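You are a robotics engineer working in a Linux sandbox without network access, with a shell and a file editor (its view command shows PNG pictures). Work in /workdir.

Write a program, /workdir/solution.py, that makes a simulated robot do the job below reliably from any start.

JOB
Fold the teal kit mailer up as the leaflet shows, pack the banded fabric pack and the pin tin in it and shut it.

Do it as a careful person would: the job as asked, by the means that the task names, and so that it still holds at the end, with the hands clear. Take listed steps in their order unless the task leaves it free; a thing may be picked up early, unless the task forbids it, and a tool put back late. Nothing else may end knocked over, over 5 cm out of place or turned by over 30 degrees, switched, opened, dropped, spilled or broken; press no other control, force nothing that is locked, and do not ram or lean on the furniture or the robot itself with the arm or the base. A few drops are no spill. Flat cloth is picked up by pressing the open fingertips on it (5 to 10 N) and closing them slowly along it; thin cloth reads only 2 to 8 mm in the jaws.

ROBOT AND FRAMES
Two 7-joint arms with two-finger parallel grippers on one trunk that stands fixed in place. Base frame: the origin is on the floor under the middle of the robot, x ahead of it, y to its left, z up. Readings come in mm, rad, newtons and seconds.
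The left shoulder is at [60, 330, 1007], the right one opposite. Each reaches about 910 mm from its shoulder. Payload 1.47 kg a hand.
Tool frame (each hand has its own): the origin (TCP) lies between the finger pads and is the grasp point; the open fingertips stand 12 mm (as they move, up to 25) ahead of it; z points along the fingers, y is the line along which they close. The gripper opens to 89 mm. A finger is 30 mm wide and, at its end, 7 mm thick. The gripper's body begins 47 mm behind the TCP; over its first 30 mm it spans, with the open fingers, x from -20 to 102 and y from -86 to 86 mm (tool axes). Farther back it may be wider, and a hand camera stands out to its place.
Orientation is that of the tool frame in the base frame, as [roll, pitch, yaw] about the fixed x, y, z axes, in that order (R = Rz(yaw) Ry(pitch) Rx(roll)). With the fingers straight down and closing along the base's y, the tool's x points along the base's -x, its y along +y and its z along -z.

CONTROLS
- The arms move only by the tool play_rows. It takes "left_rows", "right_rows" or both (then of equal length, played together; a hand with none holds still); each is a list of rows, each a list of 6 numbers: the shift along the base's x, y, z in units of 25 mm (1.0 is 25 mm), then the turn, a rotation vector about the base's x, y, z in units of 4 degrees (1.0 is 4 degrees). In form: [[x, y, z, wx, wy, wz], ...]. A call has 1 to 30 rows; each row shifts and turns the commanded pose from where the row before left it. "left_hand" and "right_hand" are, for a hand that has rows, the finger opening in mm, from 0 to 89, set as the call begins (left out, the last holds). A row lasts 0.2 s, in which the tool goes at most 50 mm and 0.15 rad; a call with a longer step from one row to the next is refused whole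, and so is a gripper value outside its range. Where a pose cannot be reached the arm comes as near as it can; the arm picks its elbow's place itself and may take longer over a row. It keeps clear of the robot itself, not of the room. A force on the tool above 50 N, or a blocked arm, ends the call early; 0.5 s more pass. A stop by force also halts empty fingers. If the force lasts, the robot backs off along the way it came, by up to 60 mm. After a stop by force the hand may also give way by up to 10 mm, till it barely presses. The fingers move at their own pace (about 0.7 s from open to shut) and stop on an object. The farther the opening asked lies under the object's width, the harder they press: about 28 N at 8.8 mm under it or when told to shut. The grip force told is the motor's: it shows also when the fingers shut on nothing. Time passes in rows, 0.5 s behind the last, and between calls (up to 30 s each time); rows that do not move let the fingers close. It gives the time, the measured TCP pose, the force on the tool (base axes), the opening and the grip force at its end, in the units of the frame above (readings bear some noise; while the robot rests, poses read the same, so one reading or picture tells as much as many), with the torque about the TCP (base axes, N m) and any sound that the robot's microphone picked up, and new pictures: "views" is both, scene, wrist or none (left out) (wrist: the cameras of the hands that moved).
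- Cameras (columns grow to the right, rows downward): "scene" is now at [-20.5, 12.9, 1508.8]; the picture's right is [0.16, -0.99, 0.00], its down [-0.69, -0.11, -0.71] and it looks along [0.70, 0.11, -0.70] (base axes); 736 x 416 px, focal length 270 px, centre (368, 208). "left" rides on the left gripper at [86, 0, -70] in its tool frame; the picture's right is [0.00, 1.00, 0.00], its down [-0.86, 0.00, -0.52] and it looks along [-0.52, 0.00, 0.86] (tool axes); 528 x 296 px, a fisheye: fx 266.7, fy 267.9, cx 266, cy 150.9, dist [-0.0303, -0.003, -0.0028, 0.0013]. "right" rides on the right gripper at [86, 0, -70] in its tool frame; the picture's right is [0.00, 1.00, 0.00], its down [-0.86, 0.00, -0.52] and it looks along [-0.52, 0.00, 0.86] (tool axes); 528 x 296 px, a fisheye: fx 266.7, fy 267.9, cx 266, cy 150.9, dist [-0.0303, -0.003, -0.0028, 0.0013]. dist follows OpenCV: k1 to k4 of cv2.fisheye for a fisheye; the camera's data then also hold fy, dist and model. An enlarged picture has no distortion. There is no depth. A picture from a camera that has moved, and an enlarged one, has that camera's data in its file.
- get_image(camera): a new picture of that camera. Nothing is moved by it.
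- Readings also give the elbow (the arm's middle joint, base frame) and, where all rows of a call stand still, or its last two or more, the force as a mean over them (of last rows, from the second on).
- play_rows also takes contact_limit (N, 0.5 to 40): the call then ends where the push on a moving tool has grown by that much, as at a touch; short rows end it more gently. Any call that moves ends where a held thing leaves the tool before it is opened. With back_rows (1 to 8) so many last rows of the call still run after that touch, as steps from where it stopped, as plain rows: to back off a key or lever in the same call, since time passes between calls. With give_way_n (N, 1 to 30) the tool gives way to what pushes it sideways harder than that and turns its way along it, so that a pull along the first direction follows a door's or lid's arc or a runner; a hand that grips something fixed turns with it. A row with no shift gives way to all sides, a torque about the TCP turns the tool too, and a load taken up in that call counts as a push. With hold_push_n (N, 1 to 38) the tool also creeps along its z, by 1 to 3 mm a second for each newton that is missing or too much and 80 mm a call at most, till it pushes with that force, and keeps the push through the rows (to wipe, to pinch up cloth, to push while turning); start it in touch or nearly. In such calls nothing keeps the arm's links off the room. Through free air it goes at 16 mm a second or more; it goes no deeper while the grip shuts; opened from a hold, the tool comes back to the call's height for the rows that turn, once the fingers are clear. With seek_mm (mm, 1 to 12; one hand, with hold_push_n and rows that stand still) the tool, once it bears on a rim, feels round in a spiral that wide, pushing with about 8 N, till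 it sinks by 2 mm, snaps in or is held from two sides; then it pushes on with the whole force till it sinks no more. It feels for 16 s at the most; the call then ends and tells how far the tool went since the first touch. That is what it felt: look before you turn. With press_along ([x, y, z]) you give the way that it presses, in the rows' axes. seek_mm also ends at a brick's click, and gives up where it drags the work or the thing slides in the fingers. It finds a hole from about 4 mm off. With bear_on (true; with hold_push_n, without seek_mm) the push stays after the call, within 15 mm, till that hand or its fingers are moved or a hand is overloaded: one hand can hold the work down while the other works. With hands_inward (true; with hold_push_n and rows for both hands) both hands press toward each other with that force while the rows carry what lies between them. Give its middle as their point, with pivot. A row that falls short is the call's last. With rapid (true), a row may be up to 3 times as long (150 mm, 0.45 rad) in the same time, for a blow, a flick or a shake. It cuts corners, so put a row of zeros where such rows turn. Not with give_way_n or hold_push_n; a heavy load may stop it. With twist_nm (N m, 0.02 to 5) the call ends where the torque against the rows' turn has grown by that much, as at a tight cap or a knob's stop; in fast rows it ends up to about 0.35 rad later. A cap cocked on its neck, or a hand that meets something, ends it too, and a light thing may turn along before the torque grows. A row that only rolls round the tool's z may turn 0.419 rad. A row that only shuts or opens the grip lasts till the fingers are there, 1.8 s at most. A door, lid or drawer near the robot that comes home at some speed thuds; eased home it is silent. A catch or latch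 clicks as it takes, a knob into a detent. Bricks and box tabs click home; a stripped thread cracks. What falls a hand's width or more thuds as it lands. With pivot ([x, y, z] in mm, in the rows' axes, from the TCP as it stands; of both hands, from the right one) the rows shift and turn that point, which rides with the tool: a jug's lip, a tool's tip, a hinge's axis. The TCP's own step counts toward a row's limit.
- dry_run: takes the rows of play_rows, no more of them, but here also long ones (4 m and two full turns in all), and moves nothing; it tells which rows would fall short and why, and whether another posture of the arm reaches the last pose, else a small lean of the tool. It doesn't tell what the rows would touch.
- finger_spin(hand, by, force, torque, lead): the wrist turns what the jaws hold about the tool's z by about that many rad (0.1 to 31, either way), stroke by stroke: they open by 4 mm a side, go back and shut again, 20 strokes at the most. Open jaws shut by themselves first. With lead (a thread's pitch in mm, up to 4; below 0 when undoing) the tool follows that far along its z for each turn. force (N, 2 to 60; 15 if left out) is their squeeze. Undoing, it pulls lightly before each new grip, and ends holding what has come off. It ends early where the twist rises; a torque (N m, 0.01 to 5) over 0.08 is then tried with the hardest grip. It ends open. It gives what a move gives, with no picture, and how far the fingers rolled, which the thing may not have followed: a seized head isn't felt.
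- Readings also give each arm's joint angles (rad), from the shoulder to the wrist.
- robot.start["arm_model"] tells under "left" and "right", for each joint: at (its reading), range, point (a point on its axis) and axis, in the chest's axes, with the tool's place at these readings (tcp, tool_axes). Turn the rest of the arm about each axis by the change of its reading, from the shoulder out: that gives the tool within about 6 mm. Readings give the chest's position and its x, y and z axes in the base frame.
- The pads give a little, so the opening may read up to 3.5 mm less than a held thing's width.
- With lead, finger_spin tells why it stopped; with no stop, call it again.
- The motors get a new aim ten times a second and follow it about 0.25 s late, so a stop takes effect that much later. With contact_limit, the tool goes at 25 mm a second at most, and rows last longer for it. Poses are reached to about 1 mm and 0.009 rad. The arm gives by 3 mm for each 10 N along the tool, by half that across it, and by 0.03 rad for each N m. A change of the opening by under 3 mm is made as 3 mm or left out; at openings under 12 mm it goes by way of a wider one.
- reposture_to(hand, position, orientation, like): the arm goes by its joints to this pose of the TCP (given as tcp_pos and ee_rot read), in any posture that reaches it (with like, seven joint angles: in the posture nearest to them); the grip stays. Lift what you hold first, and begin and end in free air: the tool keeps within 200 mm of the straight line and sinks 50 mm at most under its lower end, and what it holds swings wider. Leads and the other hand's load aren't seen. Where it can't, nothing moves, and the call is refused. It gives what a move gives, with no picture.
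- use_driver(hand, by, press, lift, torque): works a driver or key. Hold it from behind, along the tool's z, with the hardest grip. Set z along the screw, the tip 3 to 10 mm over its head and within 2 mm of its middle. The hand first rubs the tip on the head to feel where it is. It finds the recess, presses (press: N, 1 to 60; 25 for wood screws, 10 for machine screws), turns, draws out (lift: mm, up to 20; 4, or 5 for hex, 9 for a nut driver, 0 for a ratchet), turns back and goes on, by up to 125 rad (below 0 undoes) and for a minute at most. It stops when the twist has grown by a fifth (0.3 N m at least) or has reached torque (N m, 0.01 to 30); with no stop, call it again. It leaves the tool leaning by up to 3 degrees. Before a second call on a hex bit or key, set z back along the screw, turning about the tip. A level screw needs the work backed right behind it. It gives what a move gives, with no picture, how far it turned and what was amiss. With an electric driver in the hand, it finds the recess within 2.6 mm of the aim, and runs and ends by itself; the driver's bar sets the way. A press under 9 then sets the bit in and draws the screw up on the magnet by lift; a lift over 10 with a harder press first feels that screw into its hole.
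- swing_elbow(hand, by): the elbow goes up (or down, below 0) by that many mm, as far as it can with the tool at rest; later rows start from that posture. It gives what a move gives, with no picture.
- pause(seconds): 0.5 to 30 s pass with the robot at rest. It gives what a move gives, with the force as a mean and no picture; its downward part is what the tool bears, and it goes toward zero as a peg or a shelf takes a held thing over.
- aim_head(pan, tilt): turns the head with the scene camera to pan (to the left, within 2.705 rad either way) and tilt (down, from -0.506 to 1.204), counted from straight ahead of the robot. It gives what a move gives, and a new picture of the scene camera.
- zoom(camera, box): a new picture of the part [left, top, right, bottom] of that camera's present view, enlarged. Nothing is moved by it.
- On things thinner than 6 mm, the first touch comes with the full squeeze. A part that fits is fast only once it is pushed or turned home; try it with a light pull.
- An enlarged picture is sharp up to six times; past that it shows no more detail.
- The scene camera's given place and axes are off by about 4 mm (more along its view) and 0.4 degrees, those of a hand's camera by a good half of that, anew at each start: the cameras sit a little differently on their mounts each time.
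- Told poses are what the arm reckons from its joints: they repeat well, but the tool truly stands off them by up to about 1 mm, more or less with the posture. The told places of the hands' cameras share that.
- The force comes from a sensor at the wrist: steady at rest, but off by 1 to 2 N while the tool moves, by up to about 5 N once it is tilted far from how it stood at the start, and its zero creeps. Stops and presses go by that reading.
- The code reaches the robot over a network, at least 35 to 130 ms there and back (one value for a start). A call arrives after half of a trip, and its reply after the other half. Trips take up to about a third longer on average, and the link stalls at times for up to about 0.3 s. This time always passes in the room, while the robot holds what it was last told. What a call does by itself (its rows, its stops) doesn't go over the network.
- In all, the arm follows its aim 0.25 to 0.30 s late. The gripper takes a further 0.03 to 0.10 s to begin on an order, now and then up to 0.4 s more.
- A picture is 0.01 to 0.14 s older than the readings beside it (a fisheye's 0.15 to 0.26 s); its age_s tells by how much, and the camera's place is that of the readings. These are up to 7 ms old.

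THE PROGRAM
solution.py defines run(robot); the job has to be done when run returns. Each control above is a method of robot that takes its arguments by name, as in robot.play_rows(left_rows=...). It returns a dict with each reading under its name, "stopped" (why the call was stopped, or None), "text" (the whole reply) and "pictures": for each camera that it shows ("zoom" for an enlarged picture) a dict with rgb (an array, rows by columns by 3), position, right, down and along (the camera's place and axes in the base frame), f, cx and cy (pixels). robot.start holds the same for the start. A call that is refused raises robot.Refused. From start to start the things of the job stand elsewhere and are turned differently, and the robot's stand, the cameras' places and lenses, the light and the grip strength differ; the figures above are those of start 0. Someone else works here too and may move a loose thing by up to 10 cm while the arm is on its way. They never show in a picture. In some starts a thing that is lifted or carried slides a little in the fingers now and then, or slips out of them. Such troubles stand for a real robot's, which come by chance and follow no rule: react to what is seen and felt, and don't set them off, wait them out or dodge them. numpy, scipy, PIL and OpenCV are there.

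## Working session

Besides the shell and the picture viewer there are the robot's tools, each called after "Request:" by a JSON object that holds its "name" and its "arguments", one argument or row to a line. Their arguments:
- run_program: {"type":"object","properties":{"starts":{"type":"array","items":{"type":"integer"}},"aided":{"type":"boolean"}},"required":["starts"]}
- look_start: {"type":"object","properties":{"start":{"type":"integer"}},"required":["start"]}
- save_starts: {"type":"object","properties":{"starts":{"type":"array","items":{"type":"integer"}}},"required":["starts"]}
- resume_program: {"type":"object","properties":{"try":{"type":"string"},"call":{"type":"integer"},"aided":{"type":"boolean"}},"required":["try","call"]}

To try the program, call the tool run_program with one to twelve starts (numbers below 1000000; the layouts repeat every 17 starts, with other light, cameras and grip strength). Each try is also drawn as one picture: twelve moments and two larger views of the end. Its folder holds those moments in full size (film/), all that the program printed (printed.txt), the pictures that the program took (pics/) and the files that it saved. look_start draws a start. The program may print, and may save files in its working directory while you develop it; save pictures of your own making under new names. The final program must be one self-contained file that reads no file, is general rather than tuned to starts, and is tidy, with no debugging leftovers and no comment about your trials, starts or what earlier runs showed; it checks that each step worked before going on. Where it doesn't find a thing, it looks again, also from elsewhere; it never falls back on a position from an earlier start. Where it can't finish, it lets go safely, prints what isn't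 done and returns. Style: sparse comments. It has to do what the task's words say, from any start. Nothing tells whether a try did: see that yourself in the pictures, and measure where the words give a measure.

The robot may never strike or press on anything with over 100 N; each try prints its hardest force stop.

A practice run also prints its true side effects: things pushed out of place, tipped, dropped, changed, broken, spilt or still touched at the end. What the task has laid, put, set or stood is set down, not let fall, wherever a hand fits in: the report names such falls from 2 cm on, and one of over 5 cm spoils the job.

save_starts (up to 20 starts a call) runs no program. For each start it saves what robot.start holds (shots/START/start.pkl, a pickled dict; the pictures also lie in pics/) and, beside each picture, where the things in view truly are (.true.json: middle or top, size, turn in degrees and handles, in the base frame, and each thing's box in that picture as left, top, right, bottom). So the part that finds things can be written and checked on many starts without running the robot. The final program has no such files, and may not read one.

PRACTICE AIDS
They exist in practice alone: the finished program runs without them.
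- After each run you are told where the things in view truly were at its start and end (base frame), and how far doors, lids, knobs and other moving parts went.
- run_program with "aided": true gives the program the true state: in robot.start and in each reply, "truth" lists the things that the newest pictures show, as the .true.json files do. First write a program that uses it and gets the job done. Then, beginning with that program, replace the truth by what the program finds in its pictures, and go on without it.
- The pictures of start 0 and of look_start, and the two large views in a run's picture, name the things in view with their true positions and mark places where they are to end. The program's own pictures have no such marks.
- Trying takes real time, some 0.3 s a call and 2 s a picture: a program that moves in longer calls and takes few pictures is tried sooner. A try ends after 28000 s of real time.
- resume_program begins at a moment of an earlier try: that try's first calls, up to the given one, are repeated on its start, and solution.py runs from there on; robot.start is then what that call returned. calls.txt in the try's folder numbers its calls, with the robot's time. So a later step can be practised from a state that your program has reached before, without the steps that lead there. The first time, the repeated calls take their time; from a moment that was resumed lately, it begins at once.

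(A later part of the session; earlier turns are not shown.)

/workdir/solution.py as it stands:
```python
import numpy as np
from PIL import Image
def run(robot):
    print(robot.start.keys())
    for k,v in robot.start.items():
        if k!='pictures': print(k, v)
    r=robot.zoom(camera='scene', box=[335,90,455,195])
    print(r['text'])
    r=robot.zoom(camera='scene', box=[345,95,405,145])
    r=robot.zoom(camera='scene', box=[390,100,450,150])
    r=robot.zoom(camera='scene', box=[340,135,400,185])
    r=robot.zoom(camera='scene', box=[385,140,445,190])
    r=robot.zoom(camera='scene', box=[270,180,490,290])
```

View /workdir/runs/002_start0/pics/001_zoom.png

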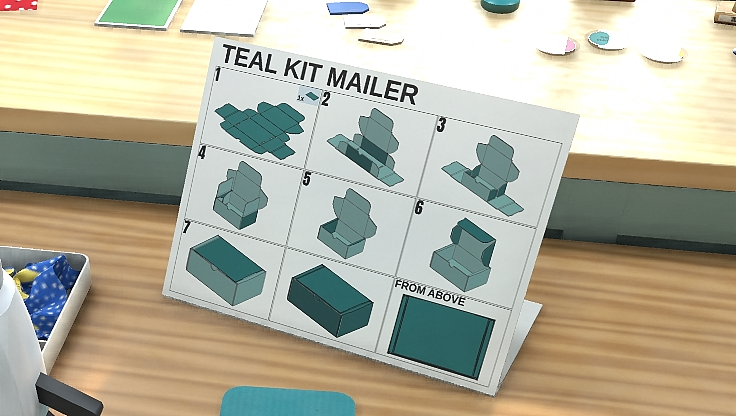

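View /workdir/runs/002_start0/pics/006_zoom.png

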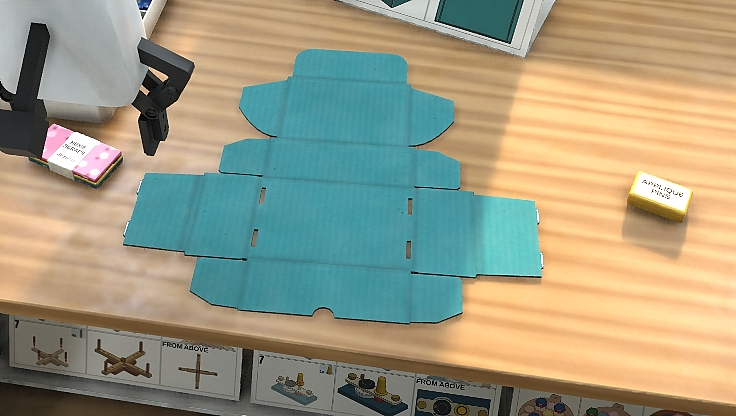

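View /workdir/runs/002_start0/film.png

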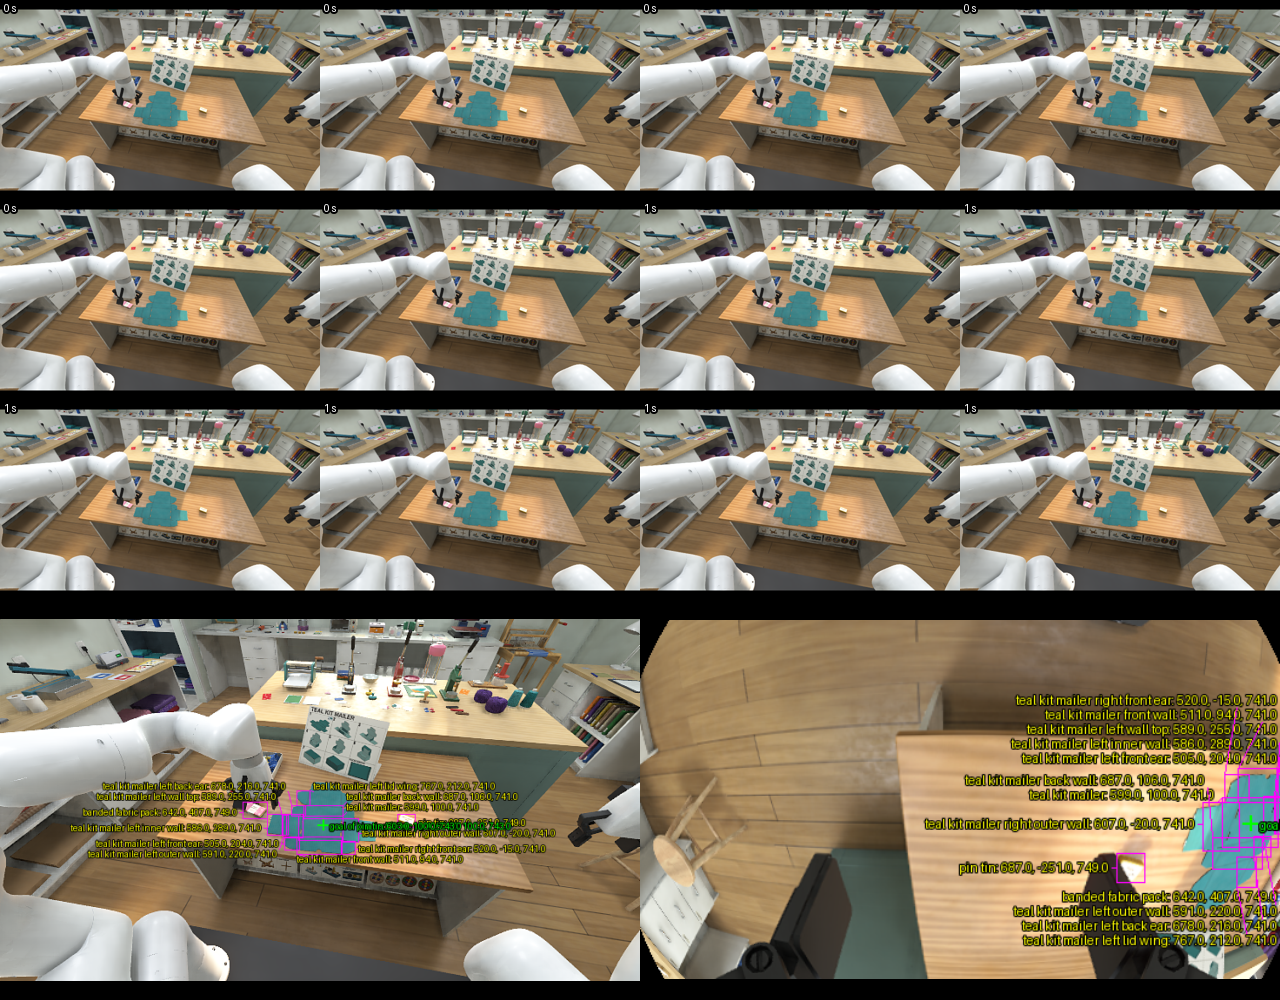

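View /workdir/runs/002_start0/pics/002_zoom.png

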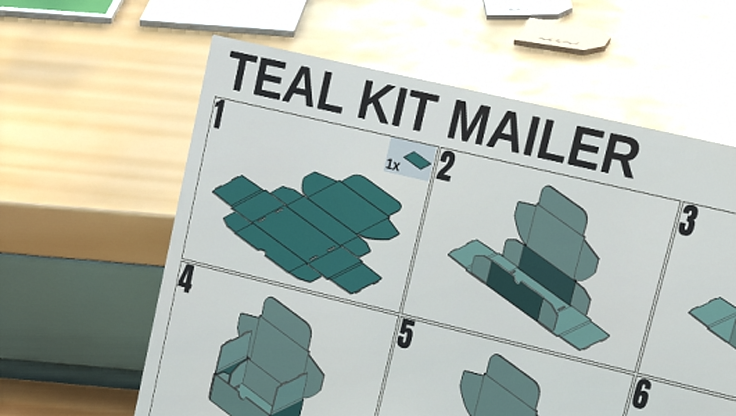

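View /workdir/runs/002_start0/pics/003_zoom.png

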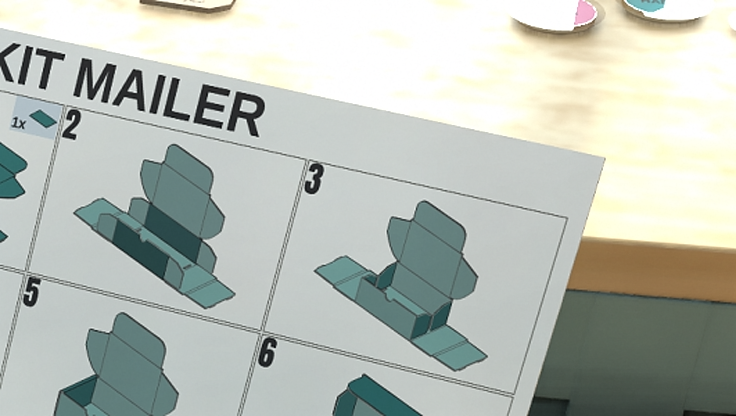

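View /workdir/runs/002_start0/pics/004_zoom.png

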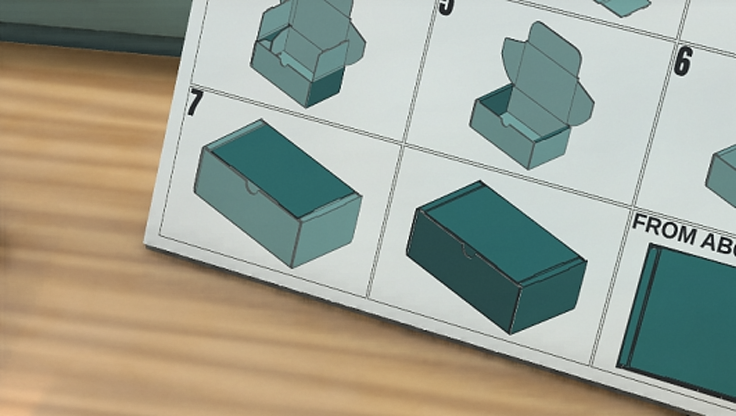

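View /workdir/runs/002_start0/pics/005_zoom.png

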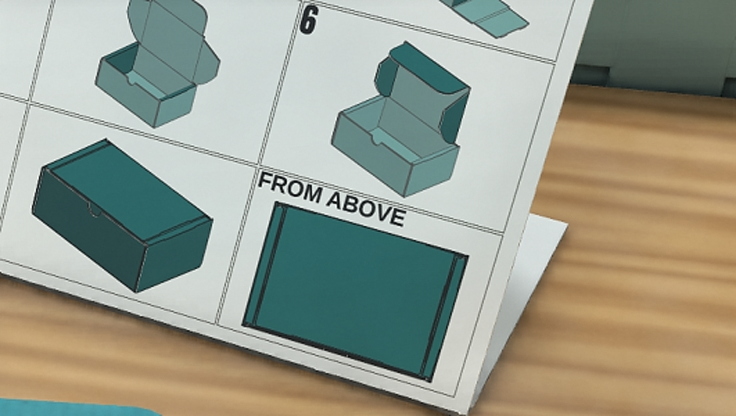

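```bash
cd /workdir; cat > /tmp/a.py <<'EOF'
import json,glob,pickle
import numpy as np
from PIL import Image
ims=[]
for s in range(17):
    T={}
    for f in glob.glob(f'shots/{s}/pics/*.true.json'):
        for t in json.load(open(f))['things']: T[t['name']]=t
    st=pickle.load(open(f'shots/{s}/start.pkl','rb'))
    print(s, [(n[:10],T[n].get('centre'),T[n].get('size'),T[n].get('yaw')) for n in ['teal kit mailer','banded fabric pack','pin tin'] if n in T], len(T))
    print('    ', st['left_tcp_pos'], st['right_tcp_pos'], st['chest position'], st['head pan, tilt'], [n for n in T if not n.startswith('teal') and n not in ('banded fabric pack','pin tin')])
    ims.append(st['pictures']['scene']['rgb'][70:340,170:570])
ims.append(ims[0]*0)
M=np.vstack([np.hstack(ims[i*3:i*3+3]) for i in range(6)])
Image.fromarray(M).save('/tmp/all.png')
EOF
python3 /tmp/a.py
```

```text
0 [('teal kit m', [599.0, 100.0, 741.0], [176.0, 113.0, 3.0], -86.0), ('banded fab', [642.0, 407.0, 749.0], [100.0, 52.0, 18.0], -108.0), ('pin tin', [687.0, -251.0, 749.0], [62.0, 42.0, 18.0], -109.0)] 14
     [445.1, 267.5, 1015.8] [389.2, -557.4, 1079.2] [0.0, -0.1, 1007.1] [0.157, 0.777] []
1 [('teal kit m', [586.0, -32.0, 741.0], [176.0, 113.0, 3.0], -64.0), ('banded fab', [571.0, 357.0, 749.0], [100.0, 52.0, 18.0], 70.0), ('pin tin', [608.0, -316.0, 749.0], [62.0, 42.0, 18.0], -93.0)] 16
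     [434.6, 159.5, 1070.2] [434.7, -159.2, 1049.6] [-0.1, 0.0, 1007.1] [0.021, 0.897] []
2 [('teal kit m', [534.0, -6.0, 741.0], [176.0, 113.0, 3.0], -121.0), ('banded fab', [571.0, 269.0, 749.0], [100.0, 52.0, 18.0], -20.0), ('pin tin', [629.0, -307.0, 749.0], [62.0, 42.0, 18.0], -73.0)] 16
     [436.1, 156.7, 1006.7] [444.8, -234.3, 1014.5] [-0.0, -0.1, 1007.0] [0.005, 0.92] []
3 [('teal kit m', [577.0, 17.0, 741.0], [176.0, 113.0, 3.0], -139.0), ('banded fab', [586.0, 312.0, 749.0], [100.0, 52.0, 18.0], -56.0), ('pin tin', [617.0, -327.0, 749.0], [62.0, 42.0, 18.0], -86.0)] 16
     [433.2, 161.8, 1013.4] [412.5, -210.4, 1049.8] [-0.1, 0.1, 1007.2] [0.098, 0.894] []
4 [('teal kit m', [630.0, -135.0, 741.0], [176.0, 113.0, 3.0], 17.0), ('banded fab', [552.0, 222.0, 749.0], [100.0, 52.0, 18.0], -69.0), ('pin tin', [632.0, -372.0, 749.0], [62.0, 42.0, 18.0], -121.0)] 16
     [454.3, 89.0, 1043.7] [406.9, -221.8, 1070.5] [0.2, -0.1, 1007.1] [-0.005, 0.874] []
5 [('teal kit m', [589.0, -87.0, 741.0], [176.0, 113.0, 3.0], -25.0), ('banded fab', [559.0, 241.0, 749.0], [100.0, 52.0, 18.0], -134.0), ('pin tin', [611.0, -330.0, 749.0], [62.0, 42.0, 18.0], -91.0)] 16
     [453.2, 94.3, 1043.0] [485.0, -320.6, 975.5] [-0.1, -0.1, 1006.9] [0.052, 0.904] []
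6 [('teal kit m', [565.0, 63.0, 741.0], [176.0, 113.0, 3.0], -11.0), ('banded fab', [563.0, 439.0, 749.0], [100.0, 52.0, 18.0], 153.0), ('pin tin', [619.0, -189.0, 749.0], [62.0, 42.0, 18.0], -76.0)] 16
     [394.6, 242.2, 1077.1] [451.2, -102.6, 1032.6] [-0.0, -0.1, 1007.0] [0.209, 0.911] []
7 [('teal kit m', [516.0, 34.0, 741.0], [176.0, 113.0, 3.0], -117.0), ('banded fab', [550.0, 393.0, 749.0], [100.0, 52.0, 18.0], -160.0), ('pin tin', [610.0, -235.0, 749.0], [62.0, 42.0, 18.0], -65.0)] 15
     [464.0, 213.9, 1053.2] [469.3, -644.3, 1016.2] [-0.1, -0.1, 1006.8] [0.183, 0.922] []
8 [('teal kit m', [511.0, 30.0, 741.0], [176.0, 113.0, 3.0], -69.0), ('banded fab', [550.0, 365.0, 749.0], [100.0, 52.0, 18.0], -146.0), ('pin tin', [645.0, -233.0, 749.0], [62.0, 42.0, 18.0], -73.0)] 16
     [460.5, 242.2, 1057.9] [442.5, -135.2, 1054.2] [-0.1, 0.0, 1007.1] [0.442, 0.916] []
9 [('teal kit m', [590.0, 31.0, 741.0], [176.0, 113.0, 3.0], -95.0), ('banded fab', [557.0, 332.0, 749.0], [100.0, 52.0, 18.0], 37.0), ('pin tin', [605.0, -333.0, 749.0], [62.0, 42.0, 18.0], -110.0)] 16
     [432.4, 165.9, 1023.1] [448.5, -669.9, 1022.9] [0.0, 0.0, 1007.1] [-0.065, 0.927] []
10 [('teal kit m', [604.0, -150.0, 741.0], [176.0, 113.0, 3.0], -119.0), ('banded fab', [600.0, 136.0, 749.0], [100.0, 52.0, 18.0], -69.0), ('pin tin', [614.0, -425.0, 749.0], [62.0, 42.0, 18.0], -80.0)] 16
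     [388.2, 52.5, 1058.0] [416.7, -283.4, 1046.0] [-0.0, -0.0, 1007.1] [-0.162, 0.878] []
11 [('teal kit m', [554.0, -34.0, 741.0], [176.0, 113.0, 3.0], -62.0), ('banded fab', [580.0, 302.0, 749.0], [100.0, 52.0, 18.0], 102.0), ('pin tin', [607.0, -306.0, 749.0], [62.0, 42.0, 18.0], -82.0)] 16
     [371.6, 124.0, 1077.1] [403.1, -227.5, 1082.6] [0.0, 0.0, 1007.0] [-0.068, 0.902] []
12 [('teal kit m', [556.0, -22.0, 741.0], [176.0, 113.0, 3.0], -105.0), ('banded fab', [550.0, 281.0, 749.0], [100.0, 52.0, 18.0], 45.0), ('pin tin', [628.0, -281.0, 749.0], [62.0, 42.0, 18.0], -117.0)] 13
     [425.2, 183.0, 1018.6] [346.6, -609.5, 979.1] [0.0, -0.2, 1007.0] [-0.073, 0.918] []
13 [('teal kit m', [611.0, 1.0, 741.0], [176.0, 113.0, 3.0], -20.0), ('banded fab', [554.0, 414.0, 749.0], [100.0, 52.0, 18.0], 41.0), ('pin tin', [644.0, -218.0, 749.0], [62.0, 42.0, 18.0], -93.0)] 15
     [423.5, 186.9, 1026.5] [370.1, -128.3, 1080.8] [0.0, -0.0, 1006.8] [0.112, 0.873] []
14 [('teal kit m', [645.0, 36.0, 741.0], [176.0, 113.0, 3.0], 138.0), ('banded fab', [549.0, 347.0, 749.0], [100.0, 52.0, 18.0], 62.0), ('pin tin', [623.0, -282.0, 749.0], [62.0, 42.0, 18.0], -79.0)] 12
     [406.8, 221.6, 1042.4] [456.5, -660.8, 1032.3] [0.0, -0.1, 1007.1] [0.143, 0.859] []
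15 [('teal kit m', [598.0, -109.0, 741.0], [176.0, 113.0, 3.0], -28.0), ('banded fab', [574.0, 272.0, 749.0], [100.0, 52.0, 18.0], 92.0), ('pin tin', [645.0, -364.0, 749.0], [62.0, 42.0, 18.0], -65.0)] 16
     [449.9, 109.5, 1028.0] [391.1, -248.2, 1081.9] [0.0, 0.0, 1006.9] [-0.051, 0.876] []
16 [('teal kit m', [563.0, 11.0, 741.0], [176.0, 113.0, 3.0], -129.0), ('banded fab', [569.0, 301.0, 749.0], [100.0, 52.0, 18.0], 21.0), ('pin tin', [640.0, -354.0, 749.0], [62.0, 42.0, 18.0], -118.0)] 15
     [371.1, 124.1, 1069.3] [371.2, -124.3, 1081.2] [0.0, -0.2, 1007.2] [-0.077, 0.901] []
```

View /tmp/all.png

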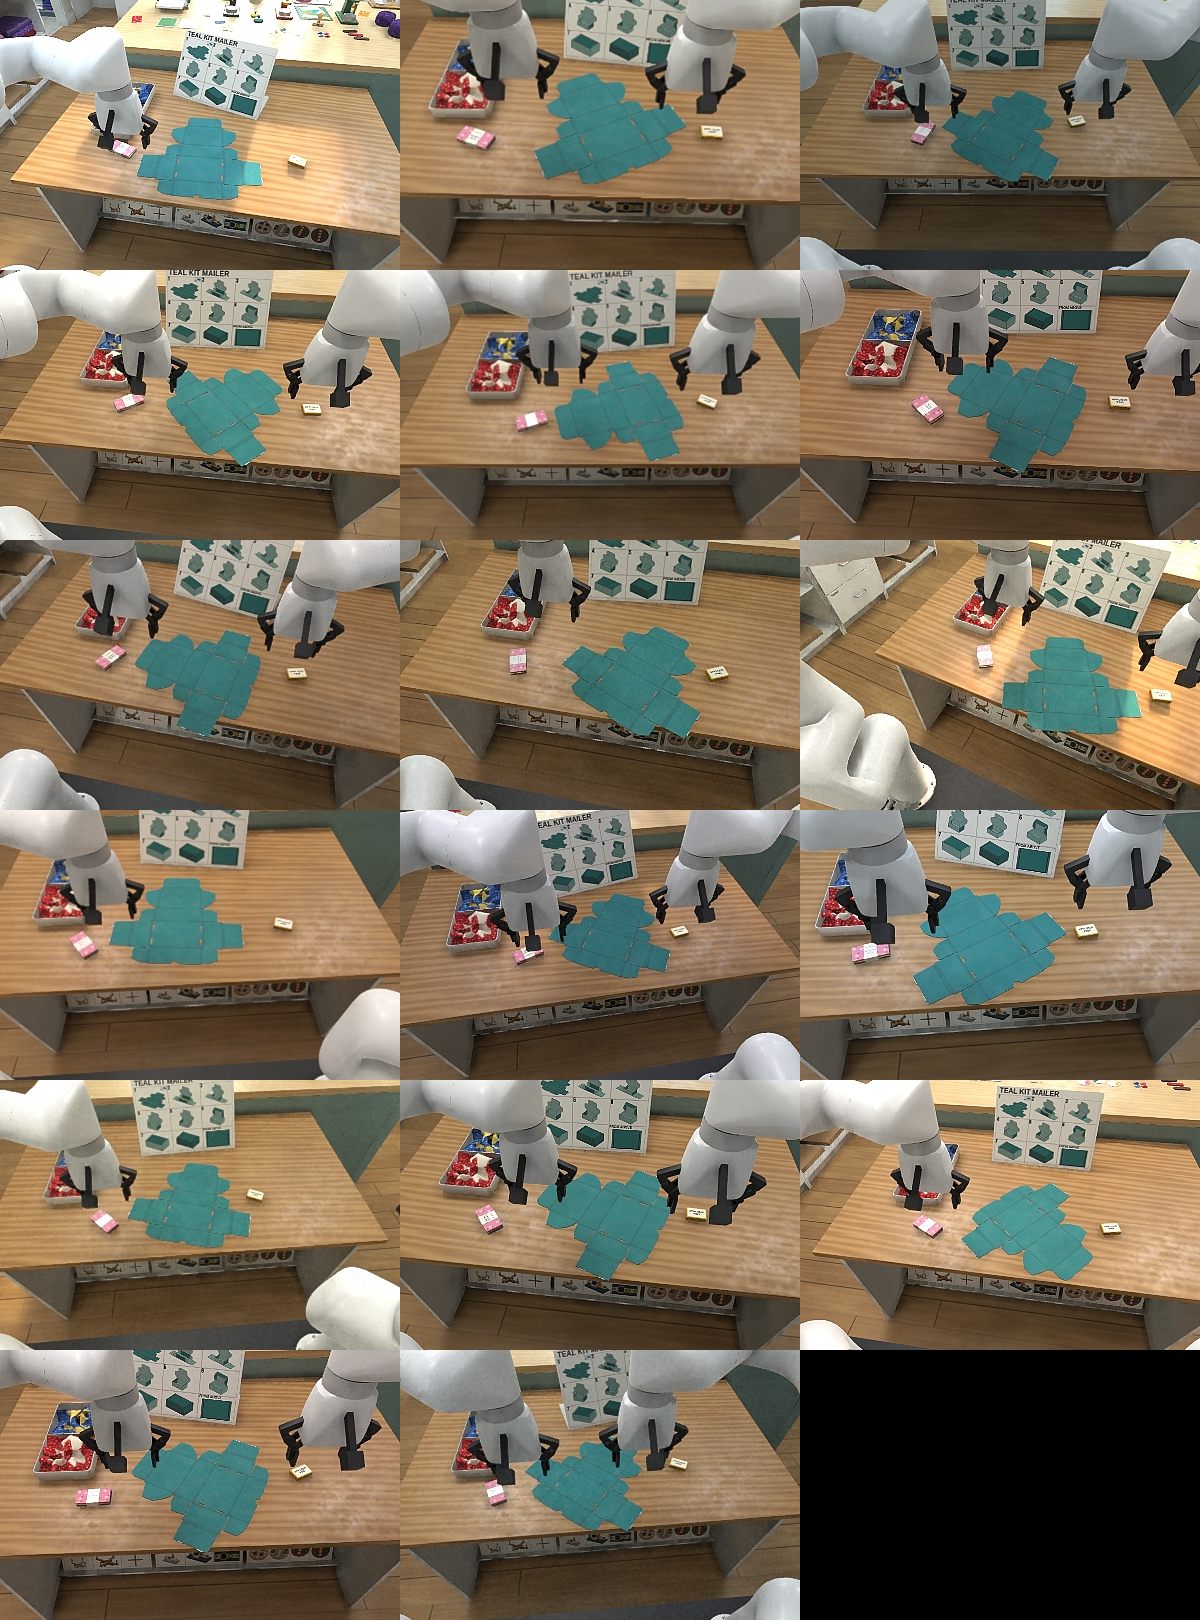

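```bash
cd /workdir; cat > /tmp/a.py <<'EOF'
import json,glob,pickle,collections
import numpy as np
A=collections.defaultdict(lambda: collections.defaultdict(list))
for s in range(17):
    T={}
    for f in glob.glob(f'shots/{s}/pics/*.true.json'):
        for t in json.load(open(f))['things']: T[t['name']]=t
    m=T['teal kit mailer']; a=np.radians(m['yaw']+90)
    R=np.array([[np.cos(a),-np.sin(a),0],[np.sin(a),np.cos(a),0],[0,0,1]]); c=np.array(m['centre']); c[2]=740
    for n,t in T.items():
        if not n.startswith('teal'): continue
        for k in ('centre','pivot','top'):
            if k in t: A[n][k].append(R.T@(np.array(t[k])-c))
        if 'handles' in t: A[n]['h'].append(R.T@(np.array(t['handles'][0])-c))
        if 'axis' in t: A[n]['ax'].append(R.T@np.array(t['axis']))
        if 'shut_open' in t: A[n]['so'].append(t['shut_open'])
for n in sorted(A):
    print(n[16:], len(list(A[n].values())[0]), {k:np.round(np.mean(v,0),1).tolist() for k,v in A[n].items()})
EOF
python3 /tmp/a.py; python3 -c "import mujoco" ; pip list 2>/dev/null | head -40
```

```text
 17 {'centre': [0.0, 0.0, 1.0]}
back wall 16 {'centre': [88.0, -0.2, 1.0], 'pivot': [56.5, -0.1, 1.0], 'ax': [-0.0, -1.0, 0.0], 'so': [90.0, 0.0]}
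front wall 17 {'centre': [-87.7, 0.3, 1.0], 'pivot': [-56.6, 0.1, 1.0], 'ax': [0.0, 1.0, 0.0], 'so': [90.0, 0.0]}
inside 17 {'top': [3.9, 0.2, 3.0]}
left back ear 12 {'centre': [86.5, 110.1, 1.0], 'pivot': [88.7, 84.9, 1.0], 'h': [82.8, 129.4, 1.0], 'ax': [1.0, -0.0, 0.0], 'so': [90.0, 0.0]}
left front ear 16 {'centre': [-86.5, 110.1, 1.0], 'pivot': [-88.5, 85.1, 1.0], 'h': [-82.6, 129.8, 1.0], 'ax': [1.0, -0.0, 0.0], 'so': [90.0, 0.0]}
left inner wall 15 {'centre': [0.2, 189.2, 1.0], 'pivot': [-0.0, 158.3, 1.0], 'h': [0.4, 212.5, 1.0], 'ax': [1.0, -0.0, 0.0], 'so': [90.0, 0.0]}
left lid wing 10 {'centre': [174.8, 100.2, 1.0], 'pivot': [172.7, 77.0, 1.0], 'h': [186.1, 123.0, 1.0], 'ax': [1.0, -0.0, 0.0], 'so': [90.0, 0.0]}
left outer wall 16 {'centre': [0.1, 120.1, 1.0], 'pivot': [0.1, 88.3, 1.0], 'ax': [1.0, -0.0, 0.0], 'so': [90.0, 0.0]}
left wall top 16 {'centre': [0.2, 155.0, 1.0], 'pivot': [0.2, 151.4, 1.0], 'ax': [1.0, -0.0, 0.0], 'so': [90.0, 0.0]}
lid 5 {'centre': [174.4, -0.1, 1.0], 'pivot': [119.6, -0.0, 1.0], 'ax': [-0.0, -1.0, 0.0], 'so': [90.0, 0.0]}
right back ear 9 {'centre': [86.3, -110.2, 1.0], 'pivot': [88.5, -85.2, 1.0], 'h': [82.1, -129.7, 1.0], 'ax': [-1.0, 0.0, 0.0], 'so': [90.0, 0.0]}
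right front ear 15 {'centre': [-86.8, -109.7, 1.0], 'pivot': [-89.1, -84.7, 1.0], 'h': [-83.0, -129.0, 1.0], 'ax': [-1.0, 0.0, 0.0], 'so': [90.0, 0.0]}
right inner wall 8 {'centre': [-0.8, -189.2, 1.0], 'pivot': [-0.6, -158.1, 1.0], 'h': [-0.9, -212.5, 1.0], 'ax': [-1.0, 0.0, 0.0], 'so': [90.0, 0.0]}
right lid wing 8 {'centre': [174.4, -100.9, 1.0], 'pivot': [172.4, -77.7, 1.0], 'h': [185.6, -123.8, 1.0], 'ax': [-1.0, 0.0, 0.0], 'so': [90.0, 0.0]}
right outer wall 14 {'centre': [-0.3, -120.0, 1.0], 'pivot': [0.0, -88.3, 1.0], 'ax': [-1.0, 0.0, 0.0], 'so': [90.0, 0.0]}
right wall top 11 {'centre': [-0.2, -154.9, 1.0], 'pivot': [-0.3, -151.4, 1.0], 'ax': [-1.0, 0.0, 0.0], 'so': [90.0, 0.0]}
tuck flap 4 {'centre': [256.9, -0.2, 1.0], 'pivot': [229.1, -0.4, 1.0], 'h': [277.0, -0.3, 1.0], 'ax': [-0.0, -1.0, 0.0], 'so': [90.0, 0.0]}
```

```bash
mkdir -p /workdir/dev; cd /workdir/dev; cat > lib.py <<'EOF'
import numpy as np, cv2, json
from scipy.spatial.transform import Rotation as Rot
from PIL import Image
np.set_printoptions(precision=1, suppress=True, linewidth=200)
L, R = 'left', 'right'
def rx(d): return Rot.from_euler('x', d, degrees=True).as_matrix()
def ry(d): return Rot.from_euler('y', d, degrees=True).as_matrix()
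def rz(d): return Rot.from_euler('z', d, degrees=True).as_matrix()
def V(*a): return np.array(a, float)
def unit(a): a=np.asarray(a,float); return a/np.linalg.norm(a)
DOWN = np.diag([-1., 1, -1])
def frame(z, x):
    z = unit(z); x = np.asarray(x, float); x = unit(x - z*(x@z))
    return np.column_stack([x, np.cross(z, x), z])
class Bot:
    def __init__(s, robot):
        s.robot = robot; s.r = robot.start; s.T = {}; s.n=0
        s.take(robot.start)
        s.cmd = {h: s.pose(h) for h in (L, R)}
    def take(s, r):
        s.r = r
        for t in r.get('truth') or []: s.T[t['name'].replace('teal kit mailer','').strip() or 'base'] = t
        return r
    def pose(s, h):
        return np.array(s.r[h+'_tcp_pos'], float), Rot.from_euler('xyz', s.r[h+'_ee_rot']).as_matrix()
    def rows(s, a, way, step, turn):
        out = []; p, M = a
        for q, N in way:
            d = np.asarray(q, float)-p; w = Rot.from_matrix(N@M.T).as_rotvec()
            n = max(1, int(np.ceil(max(np.linalg.norm(d)/step, np.linalg.norm(w)/turn)-1e-6)))
            out += [list(np.r_[d/n/25, np.degrees(w/n)/4])]*n
            p, M = np.asarray(q, float), N
        return out
    def go(s, left=None, right=None, step=40, turn=0.13, lh=None, rh=None, quiet=False, still=0, **kw):
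        rows = {}
        for h, way in ((L, left), (R, right)):
            if way is None: continue
            if isinstance(way, tuple): way = [way]
            rows[h] = s.rows(s.cmd[h], way, step, turn); s.cmd[h] = (np.asarray(way[-1][0], float), way[-1][1])
        for h, w in ((L, lh), (R, rh)):
            if w is not None and h not in rows: rows[h] = [[0.]*6]
        n = max(map(len, rows.values()))+still
        for h in rows: rows[h] = rows[h]+[[0.]*6]*(n-len(rows[h]))
        views = kw.pop('views', None)
        for i in range(0, n, 30):
            a = {h+'_rows': rows[h][i:i+30] for h in rows}
            if lh is not None and i==0: a['left_hand'] = lh
            if rh is not None and i==0: a['right_hand'] = rh
            if views and i+30 >= n: a['views'] = views
            r = s.take(s.robot.play_rows(**a, **kw)); s.n+=1
            if r['stopped']:
                for h in rows: s.cmd[h] = s.pose(h)
                break
        if not quiet: s.show(list(rows))
        return r
    def show(s, hs=(L,R)):
        r = s.r
        for h in hs:
            p, M = s.pose(h)
            e = np.degrees(np.linalg.norm(Rot.from_matrix(s.cmd[h][1]@M.T).as_rotvec()))
            print(f"t{r['time']:.0f} {h[0]} p{p} err{p-s.cmd[h][0]} {e:.1f}deg F{np.array(r[h+'_wrist_force'])} w{r[h+'_gripper_width']} g{r[h+'_gripper_force']}", r['stopped'] or '')
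        ex = [l for l in r['text'].split('\n') if not l.startswith(('left_','right_','time','chest','head pan'))]
        if ex: print('    ', ' | '.join(ex)[:400])
    def repose(s, h, p, M, like=None):
        a = dict(hand=h, position=[float(x) for x in p], orientation=[float(x) for x in Rot.from_matrix(M).as_euler('xyz')])
        if like is not None: a['like'] = [float(x) for x in like]
        s.take(s.robot.reposture_to(**a)); s.cmd[h] = (np.asarray(p, float), M); s.show([h])
    def proj(s, pic, P):
        d = np.atleast_2d(P)-np.array(pic['position'])
        c = d@np.array([pic['right'], pic['down'], pic['along']]).T
        if pic.get('model') == 'fisheye':
            r = np.hypot(c[:,0], c[:,1]); t = np.arctan2(r, c[:,2]); k = pic['dist']
            td = t*(1+k[0]*t**2+k[1]*t**4+k[2]*t**6+k[3]*t**8)
            return np.c_[pic['cx']+pic['f']*td*c[:,0]/r, pic['cy']+pic['fy']*td*c[:,1]/r]
        return np.c_[pic['cx']+pic['f']*c[:,0]/c[:,2], pic['cy']+pic.get('fy',pic['f'])*c[:,1]/c[:,2]]
    def zoom_at(s, cam, P, half, name=None, pic=None):
        if pic is None: pic = s.take(s.robot.get_image(camera=cam))['pictures'][cam]
        c = s.proj(pic, P)[0]; H, W = pic['rgb'].shape[:2]
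        hw = half*pic['f']/np.linalg.norm(np.array(P)-pic['position']); hh = hw*H/W
        box = [max(0,c[0]-hw), max(0,c[1]-hh), min(W,c[0]+hw), min(H,c[1]+hh)]
        z = s.take(s.robot.zoom(camera=cam, box=[int(round(x)) for x in box]))['pictures']['zoom']
        if name: Image.fromarray(z['rgb']).save(name+'.png')
        return z
    def box(s):
        m = s.T['base']; return V(*m['centre'][:2], 740), rz(m['yaw']+90)
    def angles(s, cam='scene'):
        r = s.take(s.robot.get_image(camera=cam))
        b = s.T['base']
        print('   box', b['centre'], b['yaw'], 'tilt', b['tilt'], {''.join(w[0] for w in t['name'].split()[3:]): round(t['now']) for t in r['truth'] if 'now' in t})
        return r['pictures'][cam]
EOF
cat > mk.sh <<'EOF'
#!/bin/bash
cat /workdir/dev/lib.py - > /workdir/solution.py
EOF
chmod +x mk.sh
./mk.sh <<'EOF'
def run(robot):
    b=Bot(robot)
    c,B=b.box()
    b.go(left=(V(560,140,960),DOWN), views='both')
    pic=b.r['pictures']['left']
    for i,uv in enumerate([(0,0),(-60,120),(0,170),(80,100),(190,60),(240,0)]):
        b.zoom_at(L, c+B@V(*uv,3), 130, f'b{i}', pic)
    b.go(left=(V(450,350,1050),DOWN))
    # gripper on display
    cam=np.array(robot.start['pictures']['scene']['position'])
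    P=V(400,-30,1100); view=unit(P-cam)
    M=frame(V(0,1,0), -view)
    print(robot.dry_run(right_rows=b.rows(b.cmd[R],[(P,M)],4000,10))['text'])
    b.repose(R,P,M)
    print(b.r['right_joint angles'])
    pic=b.take(robot.get_image(camera='scene'))['pictures']['scene']
    for w in (89,45,0):
        b.go(rh=w,still=4)
        b.zoom_at('scene',P-V(0,60,0),200,f'g{w}',pic)
    M=frame(V(0,1,0), np.cross(view,V(0,1,0)))
    if M[2,0]<0: M=M@rz(180)
    b.repose(R,P,M)
    for w in (0,89):
        b.go(rh=w,still=4)
        b.zoom_at('scene',P-V(0,60,0),200,f'h{w}',pic)
EOF
```

```text
(no output)
```

Request:
{"name": "run_program", "arguments": {
  "starts": [0],
  "aided": true
}}

```text
start 0: the program ran to its end; ended at 27 s after 22 calls; force stops 0; side effects: none; picture: runs/003_start0/film.png
truly, at the start (base frame, mm): teal kit mailer middle [599.0, 100.0, 741.0], turned -86.0 degrees; banded fabric pack middle [642.0, 407.0, 749.0], turned -108.0 degrees; teal kit mailer inside top [603.0, 100.0, 743.0], turned -86.0 degrees; pin tin middle [687.0, -251.0, 749.0], turned -109.0 degrees; teal kit mailer left front ear middle [505.0, 204.0, 741.0], turned to -0.0 degrees (shut 90.0, open 0.0); teal kit mailer left inner wall middle [586.0, 289.0, 741.0], turned to 0.0 degrees (shut 90.0, open 0.0); teal kit mailer left wall top middle [589.0, 255.0, 741.0], turned to 0.0 degrees (shut 90.0, open 0.0); teal kit mailer left outer wall middle [591.0, 220.0, 741.0], turned to -0.0 degrees (shut 90.0, open 0.0); teal kit mailer front wall middle [511.0, 94.0, 741.0], turned to 0.0 degrees (shut 90.0, open 0.0); teal kit mailer left back ear middle [678.0, 216.0, 741.0], turned to 0.0 degrees (shut 90.0, open 0.0); teal kit mailer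 back wall middle [687.0, 106.0, 741.0], turned to -0.0 degrees (shut 90.0, open 0.0); teal kit mailer right front ear middle [520.0, -15.0, 741.0], turned to -0.0 degrees (shut 90.0, open 0.0); teal kit mailer left lid wing middle [767.0, 212.0, 741.0], turned to 0.0 degrees (shut 90.0, open 0.0); teal kit mailer right outer wall middle [607.0, -20.0, 741.0], turned to -0.0 degrees (shut 90.0, open 0.0)
truly, at the end (base frame, mm): teal kit mailer middle [599.0, 100.0, 741.0], turned -86.0 degrees; banded fabric pack middle [642.0, 407.0, 749.0], turned -108.0 degrees; teal kit mailer inside top [603.0, 100.0, 743.0], turned -86.0 degrees; pin tin middle [687.0, -251.0, 749.0], turned -109.0 degrees; teal kit mailer left inner wall middle [586.0, 289.0, 741.0], turned to 0.0 degrees (shut 90.0, open 0.0); teal kit mailer left front ear middle [505.0, 204.0, 741.0], turned to -0.0 degrees (shut 90.0, open 0.0); teal kit mailer left wall top middle [589.0, 255.0, 741.0], turned to 0.0 degrees (shut 90.0, open 0.0); teal kit mailer left outer wall middle [591.0, 220.0, 741.0], turned to -0.0 degrees (shut 90.0, open 0.0); teal kit mailer right front ear middle [520.0, -15.0, 741.0], turned to -0.0 degrees (shut 90.0, open 0.0); teal kit mailer front wall middle [511.0, 94.0, 741.0], turned to 0.0 degrees (shut 90.0, open 0.0); teal kit mailer left back ear middle [678.0, 216.0, 741.0], turned to 0.0 degrees (shut 90.0, open 0.0); teal kit mailer right outer wall middle [607.0, -20.0, 741.0], turned to -0.0 degrees (shut 90.0, open 0.0); teal kit mailer right wall top middle [609.0, -54.0, 741.0], turned to 0.0 degrees (shut 90.0, open 0.0); teal kit mailer right inner wall middle [612.0, -89.0, 741.0], turned to 0.0 degrees (shut 90.0, open 0.0)
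truly, parts that move: teal kit mailer left front ear turns from 90 (shut) to 0 (open) degrees: -0 at the start, -0 to -0 on the way, -0 at the end; teal kit mailer left inner wall turns from 90 (shut) to 0 (open) degrees: 0 at the start, 0 to 0 on the way, 0 at the end; teal kit mailer left wall top turns from 90 (shut) to 0 (open) degrees: 0 at the start, 0 to 0 on the way, 0 at the end; teal kit mailer left outer wall turns from 90 (shut) to 0 (open) degrees: -0 at the start, -0 to -0 on the way, -0 at the end; teal kit mailer front wall turns from 90 (shut) to 0 (open) degrees: 0 at the start, 0 to 0 on the way, 0 at the end; teal kit mailer left back ear turns from 90 (shut) to 0 (open) degrees: 0 at the start, 0 to 0 on the way, 0 at the end; teal kit mailer back wall turns from 90 (shut) to 0 (open) degrees: -0 at the start, -0 to -0 on the way, -0 at the end; teal kit mailer right front ear turns from 90 (shut) to 0 (open) degrees: -0 at the start, -0 to -0 on the way, -0 at the end
t2 l p[560.  139.6 959.2] err[ 0.  -0.4 -0.8] 0.1deg F[-0.1 -0.5 -0.1] w88.7 g0.1 
     left joints allow a turn about the tool's z of: [0.175, -6.283]
t6 l p[ 451.2  349.2 1050.1] err[ 1.2 -0.8  0.1] 0.0deg F[-0.2 -0.1  0.1] w88.7 g0.1 
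     left joints allow a turn about the tool's z of: [0.873, -6.283]
right hand would fall short: row 1 (row 1: joint 7 at its end (1 is at the shoulder); short by 128.0 mm and 0.401 rad; another posture of the arm reaches the last pose)
t13 r p[ 400.   -30.3 1099.7] err[ 0.  -0.3 -0.3] 0.3deg F[-0.2 -1.3  2.1] w88.7 g0.1 
[1.756, -1.204, -1.18, 2.594, 0.859, 0.344, -2.728]
t15 r p[ 400.1  -30.4 1099.9] err[ 0.1 -0.4 -0.1] 0.3deg F[-0.1 -1.3  2.6] w88.7 g0.1 
     right joints allow a turn about the tool's z of: [6.109, -1.745]
t17 r p[ 400.1  -30.4 1099.9] err[ 0.1 -0.4 -0.1] 0.3deg F[-0.2 -1.3  2.1] w45.2 g0.1 
     right joints allow a turn about the tool's z of: [6.109, -1.745]
t20 r p[ 400.1  -30.4 1099.9] err[ 0.1 -0.4 -0.1] 0.3deg F[-0.4 -1.1  2.3] w0.0 g19.9 
     right joints allow a turn about the tool's z of: [6.109, -1.745]
t22 r p[ 400.3  -29.8 1100. ] err[0.3 0.2 0. ] 0.1deg F[-0.3 -1.1  2.4] w0.0 g20.1 
t24 r p[ 400.   -29.9 1100.2] err[0.  0.1 0.2] 0.2deg F[-0.4 -1.2  2.3] w0.0 g20.2 
     right joints allow a turn about the tool's z of: [4.538, -1.571]
t26 r p[ 400.   -29.9 1100.2] err[0.  0.1 0.2] 0.2deg F[-0.5 -1.2  2.4] w88.4 g0.0 
     right joints allow a turn about the tool's z of: [4.538, -1.571]
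```

```bash
cd /workdir/runs/003_start0; ls . pics; cat > /workdir/dev/mont.py <<'EOF'
import sys
from PIL import Image, ImageDraw
out,cols,w=sys.argv[1],int(sys.argv[2]),int(sys.argv[3])
ims=[]
for f in sys.argv[4:]:
    im=Image.open(f).convert('RGB'); im=im.resize((w,int(im.height*w/im.width)),Image.LANCZOS)
    ImageDraw.Draw(im).text((3,3),f.split('/')[-1][:-4],fill=(255,255,0),stroke_width=1,stroke_fill=(0,0,0)); ims.append(im)
h=max(i.height for i in ims); rows=-(-len(ims)//cols)
M=Image.new('RGB',(cols*w,rows*h))
for k,i in enumerate(ims): M.paste(i,(k%cols*w,k//cols*h))
M.save(out)
EOF
python3 /workdir/dev/mont.py /tmp/m.png 2 736 g89.png g45.png g0.png h0.png h89.png;python3 /workdir/dev/mont.py /tmp/m2.png 2 600 b?.png
```

```text
.:
b0.png
b1.png
b2.png
b3.png
b4.png
b5.png
calls.txt
film
film.png
g0.png
g45.png
g89.png
h0.png
h89.png
pics
printed.txt
solution.py

pics:
000_left.json
000_left.png
000_right.json
000_right.png
000_scene.json
000_scene.png
001_left.json
001_left.png
001_scene.json
001_scene.png
002_zoom.json
002_zoom.png
003_zoom.json
003_zoom.png
004_zoom.json
004_zoom.png
005_zoom.json
005_zoom.png
006_zoom.json
006_zoom.png
007_zoom.json
007_zoom.png
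012_scene.json
012_scene.png
014_zoom.json
014_zoom.png
016_zoom.json
016_zoom.png
019_zoom.json
019_zoom.png
022_zoom.json
022_zoom.png
025_zoom.json
025_zoom.png
```

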